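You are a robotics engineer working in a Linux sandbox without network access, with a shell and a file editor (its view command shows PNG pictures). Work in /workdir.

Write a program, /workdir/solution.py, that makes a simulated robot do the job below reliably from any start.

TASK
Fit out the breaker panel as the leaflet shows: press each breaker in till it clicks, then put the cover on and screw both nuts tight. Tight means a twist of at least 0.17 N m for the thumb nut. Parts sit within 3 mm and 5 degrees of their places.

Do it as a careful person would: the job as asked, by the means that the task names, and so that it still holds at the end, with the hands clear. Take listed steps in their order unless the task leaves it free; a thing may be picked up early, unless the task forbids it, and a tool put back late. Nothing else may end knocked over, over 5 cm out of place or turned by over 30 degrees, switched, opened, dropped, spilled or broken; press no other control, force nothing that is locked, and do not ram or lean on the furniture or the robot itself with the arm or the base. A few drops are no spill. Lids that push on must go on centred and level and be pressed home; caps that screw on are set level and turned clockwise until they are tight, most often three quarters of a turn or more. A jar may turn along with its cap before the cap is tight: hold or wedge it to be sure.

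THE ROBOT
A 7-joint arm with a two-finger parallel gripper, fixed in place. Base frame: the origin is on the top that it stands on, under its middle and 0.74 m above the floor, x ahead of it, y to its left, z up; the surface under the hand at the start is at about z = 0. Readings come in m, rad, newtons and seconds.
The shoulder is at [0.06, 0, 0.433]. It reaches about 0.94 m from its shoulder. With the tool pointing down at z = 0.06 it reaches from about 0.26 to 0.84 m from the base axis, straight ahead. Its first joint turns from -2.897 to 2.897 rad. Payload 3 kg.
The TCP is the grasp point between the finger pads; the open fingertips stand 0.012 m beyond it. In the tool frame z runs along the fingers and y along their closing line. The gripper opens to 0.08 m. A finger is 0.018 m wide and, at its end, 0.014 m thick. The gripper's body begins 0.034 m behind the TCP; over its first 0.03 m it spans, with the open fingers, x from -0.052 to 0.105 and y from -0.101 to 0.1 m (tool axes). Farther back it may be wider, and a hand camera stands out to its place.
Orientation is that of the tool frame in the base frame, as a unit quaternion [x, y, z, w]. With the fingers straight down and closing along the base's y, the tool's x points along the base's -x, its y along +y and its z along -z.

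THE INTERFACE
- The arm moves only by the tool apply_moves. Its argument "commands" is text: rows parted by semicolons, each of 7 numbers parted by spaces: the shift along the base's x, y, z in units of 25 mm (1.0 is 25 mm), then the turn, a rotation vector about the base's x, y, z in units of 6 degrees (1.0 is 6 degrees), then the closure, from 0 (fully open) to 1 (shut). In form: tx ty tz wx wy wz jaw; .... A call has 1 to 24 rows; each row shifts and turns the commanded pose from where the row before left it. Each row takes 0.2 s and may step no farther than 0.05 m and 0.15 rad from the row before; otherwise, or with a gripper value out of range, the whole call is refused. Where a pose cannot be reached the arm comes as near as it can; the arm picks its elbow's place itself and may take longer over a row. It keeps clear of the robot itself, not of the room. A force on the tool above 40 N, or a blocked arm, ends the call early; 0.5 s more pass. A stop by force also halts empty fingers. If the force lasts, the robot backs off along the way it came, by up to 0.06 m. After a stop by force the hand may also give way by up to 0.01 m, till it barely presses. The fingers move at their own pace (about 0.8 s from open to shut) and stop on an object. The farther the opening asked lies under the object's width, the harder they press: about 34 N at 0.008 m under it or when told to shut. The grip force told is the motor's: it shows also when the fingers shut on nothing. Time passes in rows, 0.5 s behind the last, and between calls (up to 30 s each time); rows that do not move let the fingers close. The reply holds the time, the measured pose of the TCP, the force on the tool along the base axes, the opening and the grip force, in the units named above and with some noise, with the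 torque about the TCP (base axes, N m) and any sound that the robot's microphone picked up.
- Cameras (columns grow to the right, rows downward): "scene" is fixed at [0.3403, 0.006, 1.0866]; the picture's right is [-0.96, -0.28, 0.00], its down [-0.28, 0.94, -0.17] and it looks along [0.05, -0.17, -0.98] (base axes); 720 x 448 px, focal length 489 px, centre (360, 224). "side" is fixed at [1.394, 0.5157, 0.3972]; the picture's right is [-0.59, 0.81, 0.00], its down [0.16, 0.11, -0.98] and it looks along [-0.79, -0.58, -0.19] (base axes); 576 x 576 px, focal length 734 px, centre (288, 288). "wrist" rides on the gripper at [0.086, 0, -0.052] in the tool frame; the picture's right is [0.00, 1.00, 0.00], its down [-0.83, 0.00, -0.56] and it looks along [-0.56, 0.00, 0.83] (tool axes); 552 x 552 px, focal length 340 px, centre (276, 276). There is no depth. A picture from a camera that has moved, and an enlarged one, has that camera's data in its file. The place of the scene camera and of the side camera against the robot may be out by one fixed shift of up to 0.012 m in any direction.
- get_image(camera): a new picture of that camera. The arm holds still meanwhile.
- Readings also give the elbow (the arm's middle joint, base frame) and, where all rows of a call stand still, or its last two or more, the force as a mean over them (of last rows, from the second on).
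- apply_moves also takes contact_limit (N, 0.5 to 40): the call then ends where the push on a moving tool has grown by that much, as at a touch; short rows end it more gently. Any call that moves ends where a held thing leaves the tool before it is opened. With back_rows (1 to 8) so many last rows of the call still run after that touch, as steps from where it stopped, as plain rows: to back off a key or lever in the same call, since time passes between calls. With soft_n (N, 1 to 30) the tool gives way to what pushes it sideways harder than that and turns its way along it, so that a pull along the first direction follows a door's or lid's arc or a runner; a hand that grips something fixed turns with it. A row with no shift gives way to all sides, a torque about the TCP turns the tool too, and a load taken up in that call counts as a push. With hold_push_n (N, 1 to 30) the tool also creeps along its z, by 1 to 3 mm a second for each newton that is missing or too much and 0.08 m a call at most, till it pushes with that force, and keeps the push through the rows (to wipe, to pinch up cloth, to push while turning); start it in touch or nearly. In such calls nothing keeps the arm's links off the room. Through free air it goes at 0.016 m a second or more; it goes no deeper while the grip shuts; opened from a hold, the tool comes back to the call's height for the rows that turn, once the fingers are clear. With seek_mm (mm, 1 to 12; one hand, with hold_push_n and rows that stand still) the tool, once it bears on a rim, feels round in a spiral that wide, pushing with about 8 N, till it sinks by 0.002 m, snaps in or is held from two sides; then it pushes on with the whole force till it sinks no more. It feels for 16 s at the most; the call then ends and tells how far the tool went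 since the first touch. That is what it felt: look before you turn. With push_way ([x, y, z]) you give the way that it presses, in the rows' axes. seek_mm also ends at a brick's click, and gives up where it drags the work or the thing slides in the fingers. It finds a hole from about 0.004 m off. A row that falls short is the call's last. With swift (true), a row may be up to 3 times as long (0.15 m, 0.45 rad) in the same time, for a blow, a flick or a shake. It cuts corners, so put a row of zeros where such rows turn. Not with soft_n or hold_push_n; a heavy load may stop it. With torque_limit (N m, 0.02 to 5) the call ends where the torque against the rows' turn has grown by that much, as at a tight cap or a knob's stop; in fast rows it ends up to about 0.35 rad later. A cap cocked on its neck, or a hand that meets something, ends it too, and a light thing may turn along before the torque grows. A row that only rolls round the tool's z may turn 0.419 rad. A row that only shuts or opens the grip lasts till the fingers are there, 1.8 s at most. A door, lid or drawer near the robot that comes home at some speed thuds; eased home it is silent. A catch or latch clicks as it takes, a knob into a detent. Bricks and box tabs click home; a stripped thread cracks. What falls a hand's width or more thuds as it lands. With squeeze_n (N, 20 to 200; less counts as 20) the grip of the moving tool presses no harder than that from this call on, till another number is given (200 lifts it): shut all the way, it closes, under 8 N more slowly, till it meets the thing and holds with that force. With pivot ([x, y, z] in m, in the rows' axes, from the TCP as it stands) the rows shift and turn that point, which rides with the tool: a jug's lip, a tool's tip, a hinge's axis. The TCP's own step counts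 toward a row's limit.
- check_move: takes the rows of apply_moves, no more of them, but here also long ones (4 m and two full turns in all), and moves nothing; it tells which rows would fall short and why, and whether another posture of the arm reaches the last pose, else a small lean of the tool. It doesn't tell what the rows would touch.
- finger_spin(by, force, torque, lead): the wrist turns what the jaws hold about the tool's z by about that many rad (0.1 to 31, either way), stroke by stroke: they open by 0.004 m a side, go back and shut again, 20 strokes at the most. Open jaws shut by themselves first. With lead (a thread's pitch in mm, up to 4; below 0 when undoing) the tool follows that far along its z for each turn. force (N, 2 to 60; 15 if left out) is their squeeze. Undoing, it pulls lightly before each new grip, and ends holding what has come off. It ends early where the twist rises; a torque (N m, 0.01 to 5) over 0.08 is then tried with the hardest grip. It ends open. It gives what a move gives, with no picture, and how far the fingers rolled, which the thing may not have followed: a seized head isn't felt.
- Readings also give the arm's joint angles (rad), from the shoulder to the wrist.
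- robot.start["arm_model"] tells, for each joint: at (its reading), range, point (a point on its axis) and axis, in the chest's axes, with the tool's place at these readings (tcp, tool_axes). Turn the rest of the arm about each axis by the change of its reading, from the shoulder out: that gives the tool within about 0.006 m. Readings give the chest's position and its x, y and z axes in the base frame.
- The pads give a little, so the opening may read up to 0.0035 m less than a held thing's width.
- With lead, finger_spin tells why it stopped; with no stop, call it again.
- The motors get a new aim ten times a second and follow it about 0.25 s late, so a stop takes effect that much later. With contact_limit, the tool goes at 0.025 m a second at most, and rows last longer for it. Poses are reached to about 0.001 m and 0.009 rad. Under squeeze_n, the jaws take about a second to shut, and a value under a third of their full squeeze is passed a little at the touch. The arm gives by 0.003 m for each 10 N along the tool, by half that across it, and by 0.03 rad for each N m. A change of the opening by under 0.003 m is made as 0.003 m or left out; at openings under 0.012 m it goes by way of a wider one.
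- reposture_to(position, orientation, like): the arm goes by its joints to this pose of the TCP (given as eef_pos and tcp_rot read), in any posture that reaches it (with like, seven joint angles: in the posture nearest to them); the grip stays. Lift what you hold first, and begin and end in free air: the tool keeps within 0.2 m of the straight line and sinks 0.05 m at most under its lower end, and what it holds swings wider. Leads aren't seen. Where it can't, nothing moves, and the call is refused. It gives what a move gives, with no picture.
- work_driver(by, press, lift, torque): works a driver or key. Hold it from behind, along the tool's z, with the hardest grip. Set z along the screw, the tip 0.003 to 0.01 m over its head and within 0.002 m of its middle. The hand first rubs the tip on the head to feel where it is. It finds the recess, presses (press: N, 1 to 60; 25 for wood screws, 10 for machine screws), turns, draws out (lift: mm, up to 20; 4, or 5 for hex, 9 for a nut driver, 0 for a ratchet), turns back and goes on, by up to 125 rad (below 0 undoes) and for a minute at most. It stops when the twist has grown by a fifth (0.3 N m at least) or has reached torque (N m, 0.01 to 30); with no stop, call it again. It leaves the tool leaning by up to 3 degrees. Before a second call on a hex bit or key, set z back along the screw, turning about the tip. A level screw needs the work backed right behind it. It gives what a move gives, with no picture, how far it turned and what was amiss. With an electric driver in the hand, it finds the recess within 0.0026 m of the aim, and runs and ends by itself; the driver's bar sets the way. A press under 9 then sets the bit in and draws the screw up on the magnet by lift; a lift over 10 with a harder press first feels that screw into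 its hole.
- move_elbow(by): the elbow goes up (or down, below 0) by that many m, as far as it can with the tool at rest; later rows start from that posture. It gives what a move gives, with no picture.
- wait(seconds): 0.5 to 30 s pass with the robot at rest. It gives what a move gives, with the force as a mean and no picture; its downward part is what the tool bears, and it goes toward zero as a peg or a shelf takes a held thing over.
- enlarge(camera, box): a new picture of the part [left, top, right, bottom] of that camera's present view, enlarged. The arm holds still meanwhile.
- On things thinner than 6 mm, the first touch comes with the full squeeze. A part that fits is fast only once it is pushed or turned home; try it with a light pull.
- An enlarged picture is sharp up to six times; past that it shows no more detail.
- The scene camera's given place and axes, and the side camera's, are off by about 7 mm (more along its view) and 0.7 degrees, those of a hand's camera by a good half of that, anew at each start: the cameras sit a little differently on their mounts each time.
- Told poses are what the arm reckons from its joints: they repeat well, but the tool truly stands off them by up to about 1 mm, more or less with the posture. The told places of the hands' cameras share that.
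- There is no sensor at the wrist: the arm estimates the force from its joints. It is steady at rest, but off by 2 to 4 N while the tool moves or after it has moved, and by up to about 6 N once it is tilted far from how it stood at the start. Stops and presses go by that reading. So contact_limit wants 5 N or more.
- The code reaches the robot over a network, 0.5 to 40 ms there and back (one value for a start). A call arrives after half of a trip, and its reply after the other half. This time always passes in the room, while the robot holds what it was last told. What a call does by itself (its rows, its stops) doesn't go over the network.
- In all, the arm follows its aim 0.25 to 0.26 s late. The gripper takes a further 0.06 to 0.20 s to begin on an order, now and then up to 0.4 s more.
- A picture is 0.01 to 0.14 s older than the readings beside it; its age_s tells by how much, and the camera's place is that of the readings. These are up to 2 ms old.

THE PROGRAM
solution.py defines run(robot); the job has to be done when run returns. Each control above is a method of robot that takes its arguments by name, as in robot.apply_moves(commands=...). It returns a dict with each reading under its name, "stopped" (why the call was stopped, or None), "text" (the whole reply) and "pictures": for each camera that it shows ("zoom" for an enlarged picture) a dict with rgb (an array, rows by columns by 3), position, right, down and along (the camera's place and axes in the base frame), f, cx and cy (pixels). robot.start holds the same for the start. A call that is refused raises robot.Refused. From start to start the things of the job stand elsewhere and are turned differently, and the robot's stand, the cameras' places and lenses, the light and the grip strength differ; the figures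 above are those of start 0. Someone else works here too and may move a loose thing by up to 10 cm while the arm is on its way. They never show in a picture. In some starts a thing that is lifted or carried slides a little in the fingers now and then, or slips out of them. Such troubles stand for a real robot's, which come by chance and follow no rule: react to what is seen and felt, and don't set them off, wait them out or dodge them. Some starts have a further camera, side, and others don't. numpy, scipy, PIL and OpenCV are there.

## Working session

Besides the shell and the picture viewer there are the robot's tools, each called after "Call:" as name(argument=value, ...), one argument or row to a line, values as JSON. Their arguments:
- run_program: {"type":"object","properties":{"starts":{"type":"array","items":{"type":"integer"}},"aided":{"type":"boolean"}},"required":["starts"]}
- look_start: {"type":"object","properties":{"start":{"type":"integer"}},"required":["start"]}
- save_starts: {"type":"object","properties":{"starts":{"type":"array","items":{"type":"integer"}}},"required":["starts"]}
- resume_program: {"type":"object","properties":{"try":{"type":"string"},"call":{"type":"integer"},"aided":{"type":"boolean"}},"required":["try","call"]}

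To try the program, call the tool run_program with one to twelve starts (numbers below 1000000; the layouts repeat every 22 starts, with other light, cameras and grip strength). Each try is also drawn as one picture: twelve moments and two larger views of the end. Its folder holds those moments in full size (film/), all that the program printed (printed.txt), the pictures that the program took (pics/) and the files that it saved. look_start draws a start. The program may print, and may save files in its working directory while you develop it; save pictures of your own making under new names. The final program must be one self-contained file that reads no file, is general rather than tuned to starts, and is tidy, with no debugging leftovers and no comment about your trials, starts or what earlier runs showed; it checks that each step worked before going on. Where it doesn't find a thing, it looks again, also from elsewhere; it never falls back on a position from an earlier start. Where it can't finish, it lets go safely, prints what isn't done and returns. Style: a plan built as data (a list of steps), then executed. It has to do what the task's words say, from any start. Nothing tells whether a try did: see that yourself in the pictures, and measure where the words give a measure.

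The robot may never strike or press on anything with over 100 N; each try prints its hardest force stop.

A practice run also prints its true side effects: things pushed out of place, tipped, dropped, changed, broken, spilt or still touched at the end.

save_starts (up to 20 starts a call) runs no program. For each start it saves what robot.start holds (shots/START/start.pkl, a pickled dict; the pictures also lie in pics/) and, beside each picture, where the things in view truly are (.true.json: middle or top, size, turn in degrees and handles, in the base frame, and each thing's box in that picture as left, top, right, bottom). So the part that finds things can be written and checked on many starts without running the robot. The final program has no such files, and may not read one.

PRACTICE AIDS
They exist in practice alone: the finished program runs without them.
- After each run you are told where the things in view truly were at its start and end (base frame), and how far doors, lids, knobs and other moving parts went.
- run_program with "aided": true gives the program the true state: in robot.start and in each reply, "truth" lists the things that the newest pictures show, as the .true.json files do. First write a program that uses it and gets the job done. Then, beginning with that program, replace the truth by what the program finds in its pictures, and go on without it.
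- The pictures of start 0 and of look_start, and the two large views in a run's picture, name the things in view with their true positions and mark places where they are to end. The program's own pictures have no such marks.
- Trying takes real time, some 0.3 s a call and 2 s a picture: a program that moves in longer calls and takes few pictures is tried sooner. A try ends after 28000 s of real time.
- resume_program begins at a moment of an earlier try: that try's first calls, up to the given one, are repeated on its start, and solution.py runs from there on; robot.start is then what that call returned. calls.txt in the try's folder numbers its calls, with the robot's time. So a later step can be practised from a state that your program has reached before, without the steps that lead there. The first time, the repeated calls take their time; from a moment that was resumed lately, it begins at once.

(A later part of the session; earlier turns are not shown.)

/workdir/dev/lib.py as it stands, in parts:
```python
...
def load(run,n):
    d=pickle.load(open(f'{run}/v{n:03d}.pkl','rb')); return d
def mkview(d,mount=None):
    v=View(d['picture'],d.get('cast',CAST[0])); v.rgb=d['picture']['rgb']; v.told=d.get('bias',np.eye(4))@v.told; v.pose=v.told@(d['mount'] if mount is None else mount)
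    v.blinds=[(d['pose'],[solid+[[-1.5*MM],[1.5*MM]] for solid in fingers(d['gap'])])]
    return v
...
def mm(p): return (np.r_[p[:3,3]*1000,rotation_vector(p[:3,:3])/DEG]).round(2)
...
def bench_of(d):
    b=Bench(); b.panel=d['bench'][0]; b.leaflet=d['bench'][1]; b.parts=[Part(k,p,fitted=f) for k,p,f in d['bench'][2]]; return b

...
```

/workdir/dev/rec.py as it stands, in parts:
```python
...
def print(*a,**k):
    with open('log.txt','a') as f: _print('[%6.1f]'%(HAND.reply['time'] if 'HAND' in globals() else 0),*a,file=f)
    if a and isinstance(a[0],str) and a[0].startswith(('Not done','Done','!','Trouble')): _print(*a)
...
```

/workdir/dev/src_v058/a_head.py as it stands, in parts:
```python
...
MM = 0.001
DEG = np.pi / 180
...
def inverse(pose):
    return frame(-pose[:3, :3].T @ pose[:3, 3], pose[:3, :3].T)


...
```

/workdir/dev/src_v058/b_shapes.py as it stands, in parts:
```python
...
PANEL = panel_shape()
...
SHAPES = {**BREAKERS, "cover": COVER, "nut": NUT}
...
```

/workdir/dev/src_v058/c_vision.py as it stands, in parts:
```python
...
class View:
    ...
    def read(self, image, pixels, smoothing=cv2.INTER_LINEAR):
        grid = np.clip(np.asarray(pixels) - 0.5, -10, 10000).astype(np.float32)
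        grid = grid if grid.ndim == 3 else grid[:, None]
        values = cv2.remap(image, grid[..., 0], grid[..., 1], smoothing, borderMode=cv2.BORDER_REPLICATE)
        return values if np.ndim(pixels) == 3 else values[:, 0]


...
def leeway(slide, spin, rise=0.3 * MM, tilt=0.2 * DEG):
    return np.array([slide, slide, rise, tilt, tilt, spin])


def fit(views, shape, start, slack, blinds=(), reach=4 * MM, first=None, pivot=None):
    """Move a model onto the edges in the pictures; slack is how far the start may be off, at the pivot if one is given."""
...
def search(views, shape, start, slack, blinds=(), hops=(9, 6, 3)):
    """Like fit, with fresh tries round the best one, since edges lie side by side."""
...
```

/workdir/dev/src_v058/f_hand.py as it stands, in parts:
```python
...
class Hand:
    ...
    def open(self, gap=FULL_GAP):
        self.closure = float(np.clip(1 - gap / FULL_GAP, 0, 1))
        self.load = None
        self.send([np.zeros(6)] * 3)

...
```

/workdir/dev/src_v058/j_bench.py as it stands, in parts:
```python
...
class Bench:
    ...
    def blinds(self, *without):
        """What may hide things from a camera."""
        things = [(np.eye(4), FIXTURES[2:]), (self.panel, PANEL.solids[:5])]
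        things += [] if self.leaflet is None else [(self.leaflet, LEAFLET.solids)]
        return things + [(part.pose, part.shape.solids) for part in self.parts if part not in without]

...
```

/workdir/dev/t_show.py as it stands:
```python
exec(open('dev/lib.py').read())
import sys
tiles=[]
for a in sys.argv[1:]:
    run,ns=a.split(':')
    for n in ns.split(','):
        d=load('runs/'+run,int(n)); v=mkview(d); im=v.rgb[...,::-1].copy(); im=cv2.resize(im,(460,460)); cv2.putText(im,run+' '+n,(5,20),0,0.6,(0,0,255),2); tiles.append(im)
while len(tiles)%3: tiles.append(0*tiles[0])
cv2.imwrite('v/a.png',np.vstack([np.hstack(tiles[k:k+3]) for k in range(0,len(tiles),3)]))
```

```bash
cd /workdir && sed -n 66,108p runs/059_start62/log.txt | cut -c1-260; grep -nE "  panel " runs/059_start62/log.txt | awk '{print $1,$2,$3,$4,$5}' | tail -42 | tr '\n' ';'
```

```text
[ 318.5] grips for seat [np.float64(0.18), np.float64(0.86)] 2
[ 318.5] pick blue w 0.044 lean 0.473 cost 0.259 play 0.014 roll 0.0 at [ 0.3309 -0.1706  0.0373] 
[ 325.9]   hover v 53 True 0.786 [ 2.95  4.46 -0.49  0.32 -0.14 -0.22]
[ 325.9] pick blue w 0.044 lean 0.216 cost 0.254 play 0.014 roll 0.0 at [ 0.3358 -0.172   0.0368] 
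[ 339.1]   hover v 54 True 0.675 [ 1.47 -3.57 -0.56 -0.12 -0.02 -0.17]
[ 346.0]   shut 0.043 41.7 [-0.2  0.6  2.2] [ 0.35  0.07 -1.01  0.04  0.11  0.18]
[ 346.0]    [apply_moves t=347.9] stopped in row 8: the held thing left the tool; the commanded pose is now the measured one STOPPED [0.3, -0.6, -0.2]
[ 349.0] Trouble with the blue breaker in slot 4: the blue part has fallen.
[ 369.2]    groups 3 [(3, array([ 0.333, -0.172,  0.052]))]
[ 369.2]     tumbled 0.781 [0.41, 0.41, 0.41, 0.41, 0.41, 0.41, 0.41, 0.41]
[ 394.6]    groups 6 [(3, array([ 0.333, -0.172,  0.052])), (3, array([ 0.333, -0.172,  0.054])), (3, array([ 0.331, -0.172,  0.058])), (3, array([ 0.331, -0.172,  0.055])), (3, array([ 0.334, -0.172,  0.054])), (3, array([ 0.333, -0.172,  0.056])), (3, array(
[ 394.6]     tumbled 0.781 [0.35, 0.35, 0.35, 0.35, 0.35, 0.35, 0.35, 0.35]
[ 394.6]     tumbled 0.783 [0.37, 0.37, 0.37, 0.37, 0.37, 0.36, 0.36, 0.36]
[ 394.6]     tumbled 0.783 [0.37, 0.37, 0.37, 0.37, 0.37, 0.37, 0.37, 0.37]
[ 394.6]     tumbled 0.782 [0.37, 0.37, 0.37, 0.37, 0.37, 0.37, 0.37, 0.37]
[ 444.9]    groups 3 [(3, array([ 0.333, -0.172,  0.051]))]
[ 444.9]     tumbled 0.773 [0.41, 0.4, 0.4, 0.4, 0.4, 0.4, 0.4, 0.4]
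[ 484.9]    groups 6 [(3, array([ 0.333, -0.172,  0.051])), (3, array([ 0.332, -0.171,  0.056])), (3, array([ 0.332, -0.172,  0.053])), (3, array([ 0.332, -0.171,  0.055])), (3, array([ 0.333, -0.171,  0.054])), (3, array([ 0.333, -0.172,  0.051])), (3, array(
[ 484.9]     tumbled 0.773 [0.31, 0.3, 0.3, 0.3, 0.29, 0.29, 0.29, 0.29]
[ 484.9]     tumbled 0.819 [0.37, 0.36, 0.36, 0.36, 0.36, 0.36, 0.36, 0.36]
[ 484.9]     tumbled 0.775 [0.32, 0.31, 0.31, 0.31, 0.31, 0.31, 0.31, 0.31]
[ 484.9]     tumbled 0.815 [0.34, 0.34, 0.34, 0.34, 0.34, 0.34, 0.34, 0.34]
[ 632.5]    groups 3 [(3, array([ 0.335, -0.172,  0.054]))]
[ 632.5]     tumbled 0.789 [0.49, 0.49, 0.48, 0.48, 0.47, 0.47, 0.47, 0.47]
[ 632.5]    made out blue 0.49 False [ 0.3361 -0.1709  0.033 ] 0.005
[ 632.5] grips for seat [np.float64(0.18), np.float64(0.86)] 2
[ 632.5] pick blue w 0.044 lean 0.005 cost 0.916 play 0.014 roll 0.0 at [ 0.3361 -0.1709  0.033 ] astray
[ 658.5]   hover v 94 True 1.0 [0. 0. 0. 0. 0. 0.]
[ 667.3]   shut 0.043 42.2 [1.1 1.7 5.9] [-0.43  0.46 -1.6  -0.39 -0.13 -0.29]
[ 669.5]   slid? 0.295 0.872 [-0.33 -0.73 -2.6   0.25 -0.39  0.22]
[ 669.5]   in hand v 95 0.872 293 [-0.33 -0.73 -2.6   0.25 -0.39  0.22] gap 0.043 [-0.9  1.3  0.1]
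[ 689.6]   in hand v 96 0.739 293 [-0.28 -0.08  0.22 -0.06  0.49  0.04] gap 0.043 [-0.9  1.4 -0.6]
[ 689.6]   panel 0.414 414 [-0.31  1.44 -0.48 -0.   -0.    0.01]
[ 695.2]   slid? 0.492 0.682 [ 1.1  -0.16  2.13 -0.24 -2.33 -0.21]
[ 695.2]   in hand v 97 0.682 289 [ 1.1  -0.16  2.13 -0.24 -2.33 -0.21] gap 0.043 [0.7 1.2 0.4]
[ 695.2]   panel 0.368 301 [-0.57 -0.04  0.08 -0.    0.01 -0.02]
[ 697.4]    [apply_moves t=699.0] stopped in row 6: the force on the tool changed by as much as was asked; the commanded pose now lies on the row's line, as far along as the tool got STOPPED [-0.2, 2.1, -0.2]
[ 700.1]   touch 5.176 [-0.1  2.1 -0.2]
[ 707.5]    [apply_moves t=708.4] heard: snap  [4.1, 2.7, 21.2]
[ 708.4]   pressed True -0.724 [ 4.1  2.7 21.2]
[ 714.9] after blue v 98 0.929 112 [-0.65  3.52  0.01  0.18 -0.48 -0.66] exact 0.53 [-0.34 -0.18 -0.48  0.21 -0.32 -0.14]
[ 720.8] after blue v 99 0.647 333 [ 0.39  1.8  -1.16  0.49 -0.72 -0.46] exact 0.489 [-0.07  0.74 -0.85 -0.44 -0.18 -0.22]
[ 720.8] grips for seat [np.float64(0.28), np.float64(0.76)] 2
510:[2151.9] panel 0.369 561 [-0.59;525:[2217.7] panel 0.385 478 [-1.17;527:[2223.4] panel 0.349 547 [-0.48;533:[2232.6] panel 0.341 531 [-1.13;535:[2238.0] panel 0.36 565 [-0.85;540:[2247.3] panel 0.417 535 [-1.2;542:[2252.6] panel 0.349 563 [-0.71;557:[2319.6] panel 0.557 482 [;559:[2325.3] panel 0.616 551 [;589:[2497.6] panel 0.568 483 [;591:[2503.6] panel 0.632 562 [-0.08;598:[2522.6] panel 0.596 511 [;600:[2527.9] panel 0.63 543 [-0.12;635:[2685.3] panel 0.662 411 [;637:[2690.7] panel 0.579 477 [;642:[2700.6] panel 0.668 439 [;644:[2705.8] panel 0.613 472 [;658:[2772.2] panel 0.26 25 [-0.29;660:[2773.6] panel 0.0 0 [0.;664:[2779.4] panel 0.0 0 [0.;668:[2784.8] panel 0.0 0 [0.;672:[2790.7] panel 0.0 0 [0.;676:[2796.4] panel 0.0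 0 [0.;680:[2802.1] panel 0.0 0 [0.;684:[2807.8] panel 0.0 0 [0.;688:[2813.4] panel 0.0 0 [0.;692:[2819.1] panel 0.0 0 [0.;696:[2824.6] panel 0.0 0 [0.;700:[2830.2] panel 0.0 0 [0.;720:[2893.3] panel 0.947 19 [;722:[2894.8] panel 0.0 0 [0.;726:[2900.8] panel 0.0 0 [0.;730:[2906.5] panel 0.0 0 [0.;734:[2912.2] panel 0.0 0 [0.;738:[2917.8] panel 0.0 0 [0.;742:[2923.5] panel 0.0 0 [0.;746:[2928.9] panel 0.0 0 [0.;750:[2934.7] panel 0.0 0 [0.;784:[3064.9] panel 0.477 12 [-0.97;786:[3066.5] panel 0.333 12 [-0.57;815:[3327.0] panel 0.162 70 [-0.26;817:[3328.6] panel 0.212 70 [;
```

```bash
cd /workdir && cat dev/lib.py; cat src/j_bench.py | grep -v "^\s*dbg("
```

```text
import glob,pickle,json,os,time
import numpy as np
np.set_printoptions(precision=3,suppress=True,linewidth=200)
exec(compile(''.join(open(f).read() for f in sorted(glob.glob('/workdir/src/*.py'))),'/workdir/dev/_all.py','exec'))
open('/workdir/dev/_all.py','w').write(''.join(open(f).read() for f in sorted(glob.glob('/workdir/src/*.py'))))
def start(s): return pickle.load(open(f'/workdir/shots/{s}/start.pkl','rb'))
def truth(s):
    th={}
    for f in glob.glob(f'/workdir/shots/{s}/pics/*.true.json'):
        for t in json.load(open(f))['things']: th.setdefault((t['name'],tuple(t['centre'])),t)
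    return list(th.values())
def overlay(view,items,im=None,scale=1):
    if im is None: im=cv2.resize(view.rgb[...,::-1].copy(),None,fx=scale,fy=scale,interpolation=cv2.INTER_CUBIC)
    for shape,pose in items:
        m=match_edges(view,shape,pose,2,())
        if not m: continue
        u=view.project(carry(pose,m[0]))
        for p,q,w in zip(u,m[1],m[3]):
            c=(0,255,0) if w>0.3 and np.linalg.norm(p-q)<1 else (255,0,255)
            cv2.rectangle(im,(int(p[0]*scale),int(p[1]*scale)),(int(p[0]*scale),int(p[1]*scale)+1),c,-1)
    return im
def load(run,n):
    d=pickle.load(open(f'{run}/v{n:03d}.pkl','rb')); return d
def mkview(d,mount=None):
    v=View(d['picture'],d.get('cast',CAST[0])); v.rgb=d['picture']['rgb']; v.told=d.get('bias',np.eye(4))@v.told; v.pose=v.told@(d['mount'] if mount is None else mount)
    v.blinds=[(d['pose'],[solid+[[-1.5*MM],[1.5*MM]] for solid in fingers(d['gap'])])]
    return v
def views_of(run): return [pickle.load(open(f,'rb')) for f in sorted(glob.glob(run+'/v*.pkl'))]
SURV={int(r.split('start')[1]):r for r in sorted(glob.glob('/workdir/runs/00[89]_start*'))}
def six(m): return np.r_[m[:3,3]*1000,rotation_vector(m[:3,:3])*1000]
def mm(p): return (np.r_[p[:3,3]*1000,rotation_vector(p[:3,:3])/DEG]).round(2)
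def dbg(*a): print(*[round(float(x),3) if isinstance(x,(float,np.floating)) else x for x in a])
def bench_of(d):
    b=Bench(); b.panel=d['bench'][0]; b.leaflet=d['bench'][1]; b.parts=[Part(k,p,fitted=f) for k,p,f in d['bench'][2]]; return b

CAST=[0.0]
def set_cast(run):
    V=[load(run,n) for n in range(1,6)]; e=load(run,12); CAST[0]=colour_cast([mkview(d,e['mount']) for d in V],e['bench'][0])
# ---------------------------------------------------------------- what is known of the table

@dataclass(eq=False)
class Part:
    kind: str
    pose: np.ndarray
    quality: float = 0.0       # of the sighting that gave the pose
    seen: int = 0              # the number of the last picture that showed it
    doubts: int = 0            # pictures since then that should have shown it
    fitted: bool = False
    astray: bool = False       # it does not lie flat on the table, so one picture does not tell its pose
    rechecked: bool = False    # it was sought afresh just now, and found where it was believed to be

    @property
    def shape(self):
        return SHAPES[self.kind]

    @property
    def middle(self):
        return carry(self.pose, self.shape.middle)


class Bench:
    """The panel, the leaflet and the parts, as they were last seen."""

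    def __init__(self):
        self.panel = np.eye(4)
        self.sighted = self.panel        # the panel as the wrist camera sees it from the arm's present posture
        self.leaflet = None
        self.cover_rest = []             # the block under the cover, once the cover is off it
        self.bumps = []                  # where something unseen was felt
        self.misses = []                 # poses of the tool at which a grip has just failed
        self.parts = []
        self.pictures = 0
        self.edges = None                # of the table, as the equations of lines

    @property
    def level(self):
        return self.panel[2, 3]

    def loose(self, kind):
        return [part for part in self.parts if part.kind == kind and not part.fitted]

    def part_in(self, seat):
        return next((part for part in self.parts if near(part.pose, self.panel @ seat, 10 * MM, np.pi)), None)

    def intruders(self):
        """The loose parts that lie in the panel or on it."""
        return [part for part in self.parts if not part.fitted
                and (np.abs(carry(inverse(self.panel), part.middle)[:2]) < PANEL.hull[4][1, :2]).all()]

    def missing(self):
        return [kind for kind, count in KIT.items() if sum(part.kind == kind for part in self.parts) < count]

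    def surroundings(self):
        """The leaflet, the wall behind it, and the ends of the table, where other work stands."""
        if self.leaflet is None:
            leaflet, hull = self.panel @ shift(y=0.11) @ LEAFLET_LEAN, [box(-400, 400, -4, 307, -150, 4)]
        else:
            leaflet, hull = self.leaflet, LEAFLET.hull
        wall = carry(inverse(self.panel) @ leaflet, (0, 0.303, 0))[1] / MM + 20
        return [(leaflet, hull), (self.panel, [box(-1500, 1500, wall, 900, 0, 1000), box(390, 1500, -150, 900, 0, 56),
                                               box(560, 1500, -150, 900, 0, 280), box(-1500, -500, -100, 900, 0, 60)])]

    def obstacles(self, *without, table=True):
        parts = [(part.pose, part.shape.hull) for part in self.parts if part not in without]
        return Obstacles([(np.eye(4), FIXTURES[0 if table else 1:]), (self.panel, PANEL.hull),
                          *self.surroundings(), *self.cover_rest, *self.bumps, *parts])

    def blinds(self, *without):
        """What may hide things from a camera."""
        things = [(np.eye(4), FIXTURES[2:]), (self.panel, PANEL.solids[:5])]
        things += [] if self.leaflet is None else [(self.leaflet, LEAFLET.solids)]
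        return things + [(part.pose, part.shape.solids) for part in self.parts if part not in without]

    def on_table(self, point, slack=0.0):
        """Whether a point lies where the kit's parts can be: before the wall and short of the other work."""
        x, y, _ = carry(inverse(self.panel), point)
        return -0.48 < x < 0.34 + slack and -0.48 < y < 0.3

    def depth(self, points):
        """How far inside the table's edges points lie."""
        return -(points[..., :2] @ self.edges[:, :2].T + self.edges[:, 2]).max(-1)

    def trace_table(self, views):
        """Find the table's edges: its top reaches as far as it looks the way it does round the panel and the parts."""
        ticks = np.arange(-0.6, 0.5, 0.01)
        points = carry(self.panel, [(x, y, 0) for x in ticks for y in ticks])
        known = np.array([np.zeros(3), *carry(self.panel, corners(PANEL.hull[4])), *(part.middle for part in self.parts)])
        self.edges = ConvexHull(known[:, :2]).equations
        among = self.depth(points) > 0
        seen = np.array([view.shows(points, self.blinds()) for view in views])
        tints = np.array([view.read(view.tint, view.project(points)) for view in views])
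        alike = seen & (np.abs(tints - np.median(tints[seen & among], 0)) < (0.55, 0.3, 0.15)).all(2)
        mask = (among | (2 * alike.sum(0) > seen.sum(0))).reshape(len(ticks), -1).astype(np.uint8)
        labels = cv2.connectedComponents(cv2.morphologyEx(mask, cv2.MORPH_OPEN, np.ones((5, 5), np.uint8)))[1].ravel()
        top = points[np.isin(labels, labels[among & (labels > 0)])]
        self.edges = ConvexHull(np.r_[known, top][:, :2]).equations

    def may_lie(self, kind, pose):
        """Whether a part at this pose on the table would stay out of the panel."""
        return Obstacles([(self.panel, PANEL.hull[:5])]).clearance(pose, SHAPES[kind].hull)[0] > -6 * MM

    def take_in(self, view, enlarge, kinds):
        """Bring these kinds of part up to date from a wrist picture; enlarge(point, size) gives a closer view."""
        self.pictures += 1
        for kind in kinds:
            if kind == "cover":
                self.follow_cover(view)
                continue
            for blob in blobs(view, kind):
                self.follow_blob(view, kind, blob, enlarge)
            for part in self.loose(kind):
                if part.seen < self.pictures:
                    self.follow_edges(view, part)
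        self.weed_out()

    def weed_out(self):
        """Forget the less certain of two parts in one place, and those that the kit has too few of."""
        kept = []
        for part in sorted(self.parts, key=lambda part: (not part.fitted, part.doubts, -part.seen, -part.quality)):
            double = any(np.linalg.norm(part.middle - other.middle) < 12 * MM and "cover" not in (part.kind, other.kind)
                         for other in kept)
            if part.fitted or not double and sum(other.kind == part.kind for other in kept) < KIT[part.kind]:
                kept.append(part)
        self.parts = kept

    def follow_edges(self, view, part):
        """Confirm, doubt or forget a part that its colour did not show."""
        blinds, sharpness = self.blinds(part), view.scale(part.middle)
        (suits,), (share,), _ = likeness(view, part.kind, part.pose[None], blinds, (9 * MM * sharpness) ** 2)
        if share < 0.6 or sharpness < 700 or unit(view.eye - part.middle)[2] < 0.25:
            return
        found = fit([view], part.shape, part.pose, leeway(5 * MM, 0.1 if part.kind in POLES else 1e-3, 1 * MM), blinds)
        if suits < 0.3:
            self.parts.remove(part)
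        elif suits < 0.6 or found.support < (0.45 if part.astray else 0.6):
            part.doubts += 1
        elif sharpness > 1300:
            part.pose, part.seen, part.doubts = found.pose, self.pictures, 0

    def owner(self, view, kind, pixel):
        """The known part of this kind whose colour should show at the pixel."""
        points, _, coloured = skin(kind)
        misses = {part: np.linalg.norm(view.project(carry(part.pose, points[coloured])) - pixel, axis=1).min()
                  / view.scale(part.middle) for part in self.parts if part.kind == kind}
        return min((part for part in misses if misses[part] < 10 * MM), key=misses.get, default=None)

    def follow_blob(self, view, kind, blob, enlarge):
        part = self.owner(view, kind, blob[0])
        blinds = self.blinds(part)
        spot = view.on_level(blob[0], 0.06 if kind in POLES else 0.009)
        if part.fitted if part else not (self.on_table(spot) and view.shows(spot[None], blinds)[0]):
            return
        merit, pose = refine(view, kind, blob[1], part.pose, blinds) if part else (0.0, None)
        if merit < 0.6 and not (part and part.astray):
            merit, pose = best_of([(merit + 0.05, pose), explain(view, kind, blob, self.level, blinds)])
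        if merit < 0.3:
            return
        middle = carry(pose, SHAPES[kind].middle)
        sharpness = view.scale(middle)
        known = part and near(part.pose, pose, 5 * MM, 8 * DEG)
        if not known and (part and part.astray or not self.may_lie(kind, pose)):
            return
        if not known and sharpness < 2000:
            close = enlarge(middle, 0.16 if kind in POLES else 0.08)
            sharpness = close.scale(middle)
            points, _, coloured = skin(kind)
            expected = close.project(carry(pose, points[coloured].mean(0)))
            blob = min(blobs(close, kind), default=None,
                       key=lambda each: np.linalg.norm(each[0] - expected) / each[1] ** 0.5)
            if blob is None:
                return
            merit, pose = refine(close, kind, blob[1], pose, blinds)
            if merit < 0.7:
                merit, pose = best_of([(merit, pose), explain(close, kind, blob, self.level, blinds)])
        if not known and merit < 0.5:
            return
        if part is None:
            part = Part(kind, pose)
            self.parts.append(part)
        quality = merit * min(sharpness, 2000) / 2000
        if not known or quality > 0.7 * part.quality:
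            part.pose, part.quality = pose, quality
        part.seen, part.doubts = self.pictures, 0

    def strays(self, view, kind):
        """The blobs of this kind's colour that belong to no known part, nor to the leaflet."""
        alike = [other for other in KIT if view.colours[other] is view.colours[kind]]
        leaflet = [] if self.leaflet is None else [(self.leaflet, LEAFLET.solids)]
        return [blob for blob in blobs(view, kind) for spot in [view.on_level(blob[0], self.level + 0.03)]
                if self.on_table(spot, 0.15 * (kind == "cover")) and view.shows(spot[None], leaflet)[0]
                and not any(self.owner(view, other, blob[0]) for other in alike)]

    def make_out(self, views, kind):
        """Add the part of this kind that these views, taken from several sides, show in any pose; gives it or None."""
        sights = [Sight(view, blob) for view in views for blob in self.strays(view, kind)]
        groups = [group for group in groupings(sights) if -5 * MM < crossing(group)[0][2] - self.level < 0.16]
        merit, pose = best_of(tumbled(views, group, kind, self.blinds()) for group in groups[:4])
        if merit < 0.42:
            return None
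        flat_down = any(pose[2, :3] @ rest[2, :3] > 0.9995 and abs(pose[2, 3] - self.level - rest[2, 3]) < 2 * MM
                        for rest in rests(kind)[:None if kind in POLES else 1])
        self.parts.append(Part(kind, pose, 1.0, self.pictures, astray=not flat_down))
        return self.parts[-1]

    def follow_cover(self, view):
        part = next((part for part in self.parts if part.kind == "cover"), None)
        blinds = self.blinds(part)
        if part and (part.fitted or view.shows(carry(part.pose, COVER.edges).mean(1), blinds).mean() < 0.5):
            return
        slack = leeway(0.01, 0.05, 3 * MM, 1 * DEG)
        found = search([view], COVER, part.pose, slack, blinds, (4,)) if part else Fit(np.eye(4))
        around = carry(self.panel, (0.25, 0, 0))
        if found.support < 0.75 and view.shows(around[None])[0] and not (part and part.astray):
            found = best_fit([found, find_cover(view, around, blinds)])
        if found.support > 0.6 and found.points > 150:
            if part is None:
                part = Part("cover", found.pose)
                self.parts.append(part)
            if found.support > min(0.8, part.quality) or not near(found.pose, part.pose, 20 * MM, 10 * DEG):
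                part.pose, part.quality = found.pose, found.support
            part.seen = self.pictures
```

```bash
cd /workdir && cat > dev/t_57.py <<'E'
exec(open('dev/lib.py').read())
run='runs/059_start62'
P=load(run,45)['bench'][0]
for n in list(range(38,62))+list(range(88,114)):
    d=load(run,n); v=mkview(d); b=bench_of(d)
    if d['picture']['f']>400: continue
    bl=b.blinds()[2:]
    if d['load']: bl=bl+[(d['pose']@d['load'][0],SHAPES[d['load'][1]].solids)]
    f0=fit([v],PANEL,P,leeway(.3*MM,.05*DEG,.3*MM,.05*DEG),bl,2*MM)
    f=search([v],PANEL,P,leeway(6*MM,2*DEG,6*MM,2*DEG),bl,(6,))
    if f.points>150: print(n,round(d['picture']['f'],1),round(f0.support,2),round(f.support,2),f.points,mm(inverse(v.pose)@P@inverse(f.pose)@v.pose),mm(d['mount']),flush=True)
E
python3 dev/t_57.py; python3 dev/t_show.py 059_start62:41,50,53,54,98,111
```

```text
38 340.4 0.89 0.96 394 [ 2.12 -0.48 -0.43 -0.09 -0.35 -0.15] [-0.11  0.6  -6.9   0.07  0.25  0.57]
39 340.4 0.92 0.95 393 [ 1.45 -0.9  -0.79 -0.11 -0.26 -0.1 ] [-0.11  0.6  -6.9   0.07  0.25  0.57]
40 340.4 0.78 0.93 336 [ 1.94 -0.98 -1.1  -0.11 -0.52 -0.26] [-0.11  0.6  -6.9   0.07  0.25  0.57]
41 340.4 0.84 0.94 524 [ 1.89 -0.96 -0.89 -0.05 -0.49 -0.22] [-0.11  0.6  -6.9   0.07  0.25  0.57]
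48 340.4 0.92 0.94 531 [ 1.44 -0.67 -0.64 -0.05 -0.31 -0.13] [-0.11  0.6  -6.9   0.07  0.25  0.57]
49 340.4 0.88 0.93 425 [ 1.54 -0.76 -0.62 -0.17 -0.28 -0.13] [-0.11  0.6  -6.9   0.07  0.25  0.57]
50 340.4 0.9 0.94 687 [ 1.87 -0.67 -0.66 -0.14 -0.34 -0.15] [-0.11  0.6  -6.9   0.07  0.25  0.57]
51 340.4 0.23 0.96 298 [ 4.62  2.47  1.25 -0.14  0.07  0.09] [-0.11  0.6  -6.9   0.07  0.25  0.57]
54 340.4 0.44 0.63 289 [-2.52 19.47  0.67  5.89  0.69  0.77] [-0.11  0.6  -6.9   0.07  0.25  0.57]
55 340.4 0.54 0.91 506 [ 2.61 -1.01  0.19 -0.43 -0.1  -0.21] [-0.11  0.6  -6.9   0.07  0.25  0.57]
58 340.4 0.6 0.91 384 [ 2.42 -0.51  0.42 -0.26  0.01 -0.18] [-0.11  0.6  -6.9   0.07  0.25  0.57]
59 340.4 0.91 0.94 392 [ 1.93 -0.57 -0.86 -0.13 -0.2  -0.12] [-0.11  0.6  -6.9   0.07  0.25  0.57]
60 340.4 0.25 0.8 408 [ 3.67  3.48  0.57  0.33 -0.77 -0.12] [-0.11  0.6  -6.9   0.07  0.25  0.57]
61 340.4 0.32 0.89 410 [-0.8   0.79 -0.15 -0.04 -0.88 -0.55] [-0.11  0.6  -6.9   0.07  0.25  0.57]
88 340.4 0.43 0.85 476 [ 0.08  1.85  1.11  0.43 -0.37 -0.38] [-0.11  0.6  -6.9   0.07  0.25  0.57]
89 340.4 0.24 0.89 271 [ 0.42 -0.78  2.18 -0.11 -0.39 -0.24] [-0.11  0.6  -6.9   0.07  0.25  0.57]
90 340.4 0.54 0.91 477 [ 2.59 -1.33  0.34 -0.16 -0.13 -0.16] [-0.11  0.6  -6.9   0.07  0.25  0.57]
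91 340.4 0.66 0.96 445 [ 0.32 -1.05 -0.98 -0.06 -0.4  -0.21] [-0.11  0.6  -6.9   0.07  0.25  0.57]
92 340.4 0.43 0.98 359 [ 4.55  1.58  0.65 -0.12  0.18  0.2 ] [-0.11  0.6  -6.9   0.07  0.25  0.57]
93 340.4 0.34 0.7 376 [-5.56 -1.76 -6.92  0.58 -0.58 -0.49] [-0.11  0.6  -6.9   0.07  0.25  0.57]
95 340.4 0.43 0.79 221 [-2.81 -2.17 -6.55  0.41 -0.58 -0.5 ] [-0.11  0.6  -6.9   0.07  0.25  0.57]
96 340.4 0.17 0.62 410 [ 0.49  2.93 -2.77 -0.1  -0.87 -0.48] [-0.11  0.6  -6.9   0.07  0.25  0.57]
97 340.4 0.34 0.51 372 [-1.75  0.88  0.38 -0.13 -1.53 -0.83] [-0.11  0.6  -6.9   0.07  0.25  0.57]
98 340.4 0.47 0.66 587 [ 1.1   5.33 -0.82  0.97 -1.26 -0.05] [-0.11  0.6  -6.9   0.07  0.25  0.57]
99 340.4 0.91 0.94 668 [ 1.98 -0.84  0.17 -0.24 -0.18 -0.11] [-0.11  0.6  -6.9   0.07  0.25  0.57]
107 340.4 0.42 0.92 505 [ 3.47  0.23 -0.81  0.08  0.17  0.34] [-0.11  0.6  -6.9   0.07  0.25  0.57]
108 340.4 0.33 0.93 470 [ 3.82 -0.12 -1.2  -0.01  0.1   0.2 ] [-0.11  0.6  -6.9   0.07  0.25  0.57]
109 340.4 0.31 0.84 498 [3.94 4.71 2.24 0.06 0.11 0.2 ] [-0.11  0.6  -6.9   0.07  0.25  0.57]
110 340.4 0.3 0.95 464 [ 3.73 -0.06 -1.07 -0.02  0.11  0.18] [-0.11  0.6  -6.9   0.07  0.25  0.57]
111 340.4 0.38 0.94 595 [ 3.79 -0.15 -0.86 -0.07  0.12  0.19] [-0.11  0.6  -6.9   0.07  0.25  0.57]
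112 340.4 0.54 0.95 820 [ 3.15 -0.37  0.51 -0.33 -0.22 -0.19] [-0.11  0.6  -6.9   0.07  0.25  0.57]
113 340.4 0.47 0.61 840 [ 3.4  -0.09  0.45 -0.47 -0.65 -0.29] [-0.11  0.6  -6.9   0.07  0.25  0.57]
```

View /workdir/v/a.png

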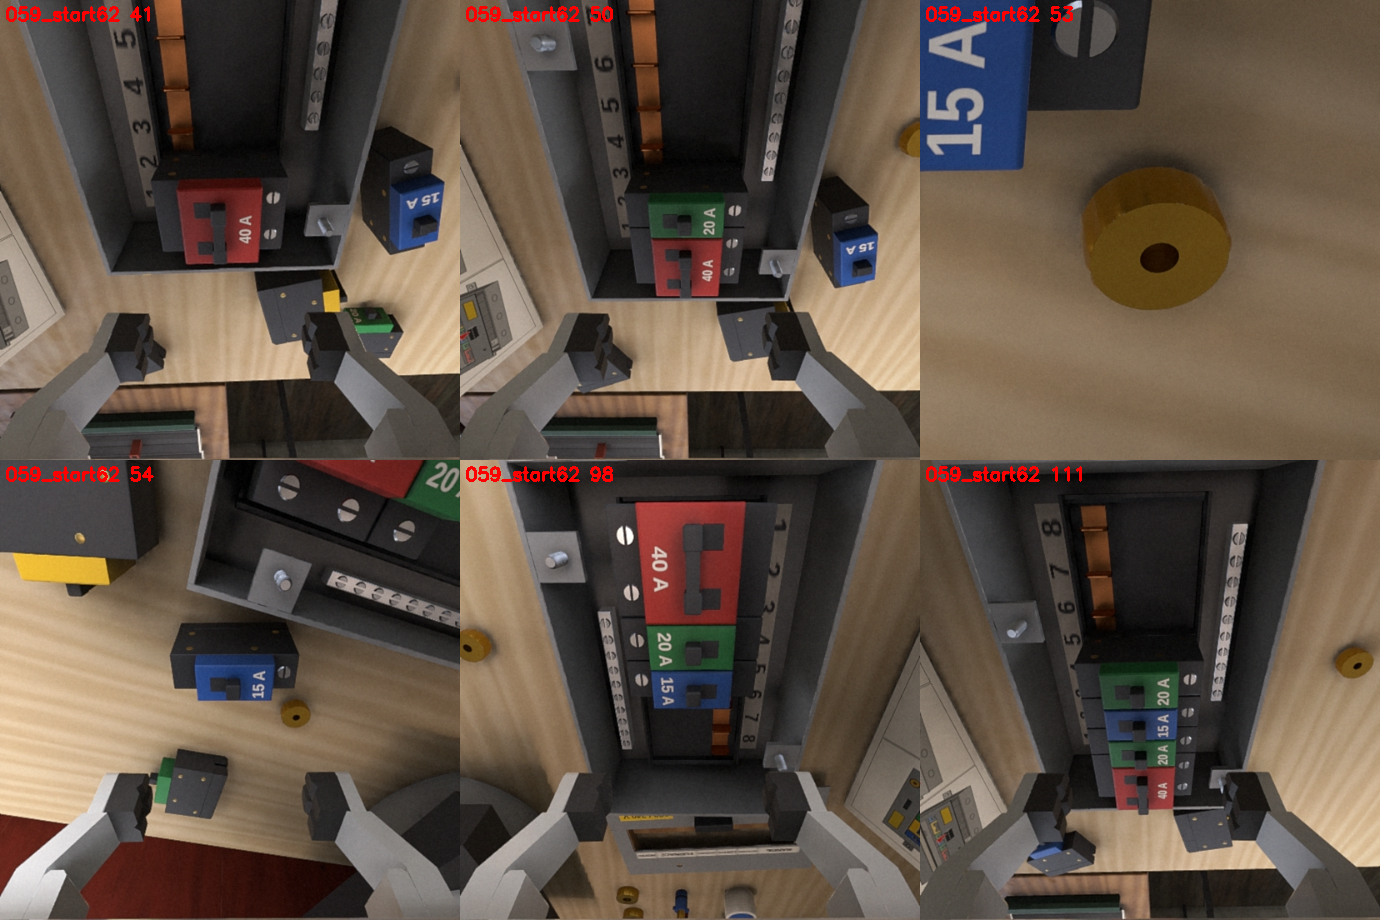

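```bash
cd /workdir && sed -n '/^def calibrate/,/^def [a-z_]*(.*$/p' src/*.py | head -70; grep -n "def fit" -A62 src/c_vision.py | head -120
```

```text
def calibrate(views, panel):
    """The wrist camera's place on its mount and the panel's pose, from views of the panel; and how many agree."""
    stiffness = 4 / np.r_[leeway(0.05, 0.2, 1.5 * MM, 0.2 * DEG), [6 * MM] * 2, 12 * MM, [0.6 * DEG] * 3,
                          np.tile([0.1 * MM] * 3 + [0.02 * DEG] * 3, len(views))] ** 2
    state, fits = np.zeros(len(stiffness)), [Fit(panel)] * len(views)
    matches = [None] * len(views)
    for _ in range(2):
        for k, view in enumerate(views):
            view.pose = view.told @ twist(state[6:12])
            if fits[k].support < 0.82:
                again = search([view], PANEL, nudged(panel, state[:6]), leeway(0.03, 0.1, 0.012, 1 * DEG))
                if again.support > fits[k].support and again.points > 150:
                    fits[k], matches[k] = again, match_edges(view, PANEL, again.pose, 2, ())
        good = [k for k, each in enumerate(fits) if each.support > max(0.6, 0.87 * best_fit(fits).support)]
        for spread in (30, 10, 3, 1, 0.5, 0.5, 0.5):
            normal, pull = np.diag(stiffness), stiffness * state
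            for k in good:
                own = slice(12 + 6 * k, 18 + 6 * k)
                views[k].pose = views[k].told @ twist(state[6:12] + state[own])
                miss, by_pose, by_camera = edge_errors(views[k], nudged(panel, state[:6]), matches[k])
                slopes = np.zeros((len(miss), len(state)))
                slopes[:, :6], slopes[:, 6:12], slopes[:, own] = by_pose, by_camera, by_camera
                weight = matches[k][3] / (1 + (miss / spread) ** 2)
                normal += slopes.T @ (slopes * weight[:, None])
                pull += slopes.T @ (weight * miss)
            state -= np.linalg.solve(normal, pull)
    for view in views:
        view.pose = view.told @ twist(state[6:12])
    return twist(state[6:12]), nudged(panel, state[:6]), len(good)


# ---------------------------------------------------------------- finding things

LIGHT, WARM, GREEN = range(3)


def likely_places(view, z, centre, size, merit, count):
155:def fit(views, shape, start, slack, blinds=(), reach=4 * MM, first=None, pivot=None):
156-    """Move a model onto the edges in the pictures; slack is how far the start may be off, at the pivot if one is given."""
157-    change, result, lever = np.zeros(6) if first is None else offset(start, first), Fit(start), np.eye(6)
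158-    if pivot is not None:
159-        lever[:3, 3:] = np.cross(np.eye(3), pivot - start[:3, 3]).T
160-    stiffness = lever.T @ np.diag(4 / slack ** 2) @ lever
161-    for share in (1, 0.7, 0.45, 0.3, 0.2, 0.1, 0):
162-        pose = nudged(start, change)
163-        reaches = [np.clip(round(share * reach * v.scale(pose[:3, 3])), 2, 30) for v in views]
164-        found = [(v, r, match_edges(v, shape, pose, r, blinds)) for v, r in zip(views, reaches)]
165-        found = [entry for entry in found if entry[2]]
166-        if not found:
167-            return Fit(start)
168-        for _ in range(3):
169-            normal, pull, hits = stiffness, stiffness @ change, []
170-            for view, pixels, matches in found:
171-                miss, by_pose, _ = edge_errors(view, nudged(start, change), matches)
172-                weight = matches[3] * matches[4] / (1 + (miss / (0.3 * pixels)) ** 2)
173-                normal = normal + by_pose.T @ (by_pose * weight[:, None])
174-                pull = pull + by_pose.T @ (weight * miss)
175-                hits.append(matches[3] * (np.abs(miss) < max(0.9, 0.4 * MM * view.scale(pose[:3, 3]))))
176-            change = change - np.linalg.solve(normal, pull)
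177-        hits = np.concatenate(hits)
178-        result = Fit(nudged(start, change), hits.mean(), len(hits))
179-    return result
180-
181-
182-def best_fit(fits):
183-    return max(fits, key=lambda result: result.support * min(result.points, 100), default=Fit(np.eye(4)))
184-
185-
186-def search(views, shape, start, slack, blinds=(), hops=(9, 6, 3)):
187-    """Like fit, with fresh tries round the best one, since edges lie side by side."""
188-    best = fit(views, shape, start, slack, blinds, hops[0] * MM)
189-    for hop in np.array(hops) * MM:
190-        ways = [way * side for way in best.pose[:3, :3].T for side in (-1, 1) if np.abs(way) @ slack[:3] > hop / 2]
191-        if best.support < 0.9:
192-            best = best_fit([best, *(fit(views, shape, start, slack, blinds, 0.7 * hop, shift(*hop * way) @ best.pose)
193-                                     for way in ways)])
194-    return best
195-
196-
197-def calibrate(views, panel):
198-    """The wrist camera's place on its mount and the panel's pose, from views of the panel; and how many agree."""
199-    stiffness = 4 / np.r_[leeway(0.05, 0.2, 1.5 * MM, 0.2 * DEG), [6 * MM] * 2, 12 * MM, [0.6 * DEG] * 3,
200-                          np.tile([0.1 * MM] * 3 + [0.02 * DEG] * 3, len(views))] ** 2
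201-    state, fits = np.zeros(len(stiffness)), [Fit(panel)] * len(views)
202-    matches = [None] * len(views)
203-    for _ in range(2):
204-        for k, view in enumerate(views):
205-            view.pose = view.told @ twist(state[6:12])
206-            if fits[k].support < 0.82:
207-                again = search([view], PANEL, nudged(panel, state[:6]), leeway(0.03, 0.1, 0.012, 1 * DEG))
208-                if again.support > fits[k].support and again.points > 150:
209-                    fits[k], matches[k] = again, match_edges(view, PANEL, again.pose, 2, ())
210-        good = [k for k, each in enumerate(fits) if each.support > max(0.6, 0.87 * best_fit(fits).support)]
211-        for spread in (30, 10, 3, 1, 0.5, 0.5, 0.5):
212-            normal, pull = np.diag(stiffness), stiffness * state
213-            for k in good:
214-                own = slice(12 + 6 * k, 18 + 6 * k)
215-                views[k].pose = views[k].told @ twist(state[6:12] + state[own])
216-                miss, by_pose, by_camera = edge_errors(views[k], nudged(panel, state[:6]), matches[k])
217-                slopes = np.zeros((len(miss), len(state)))
```

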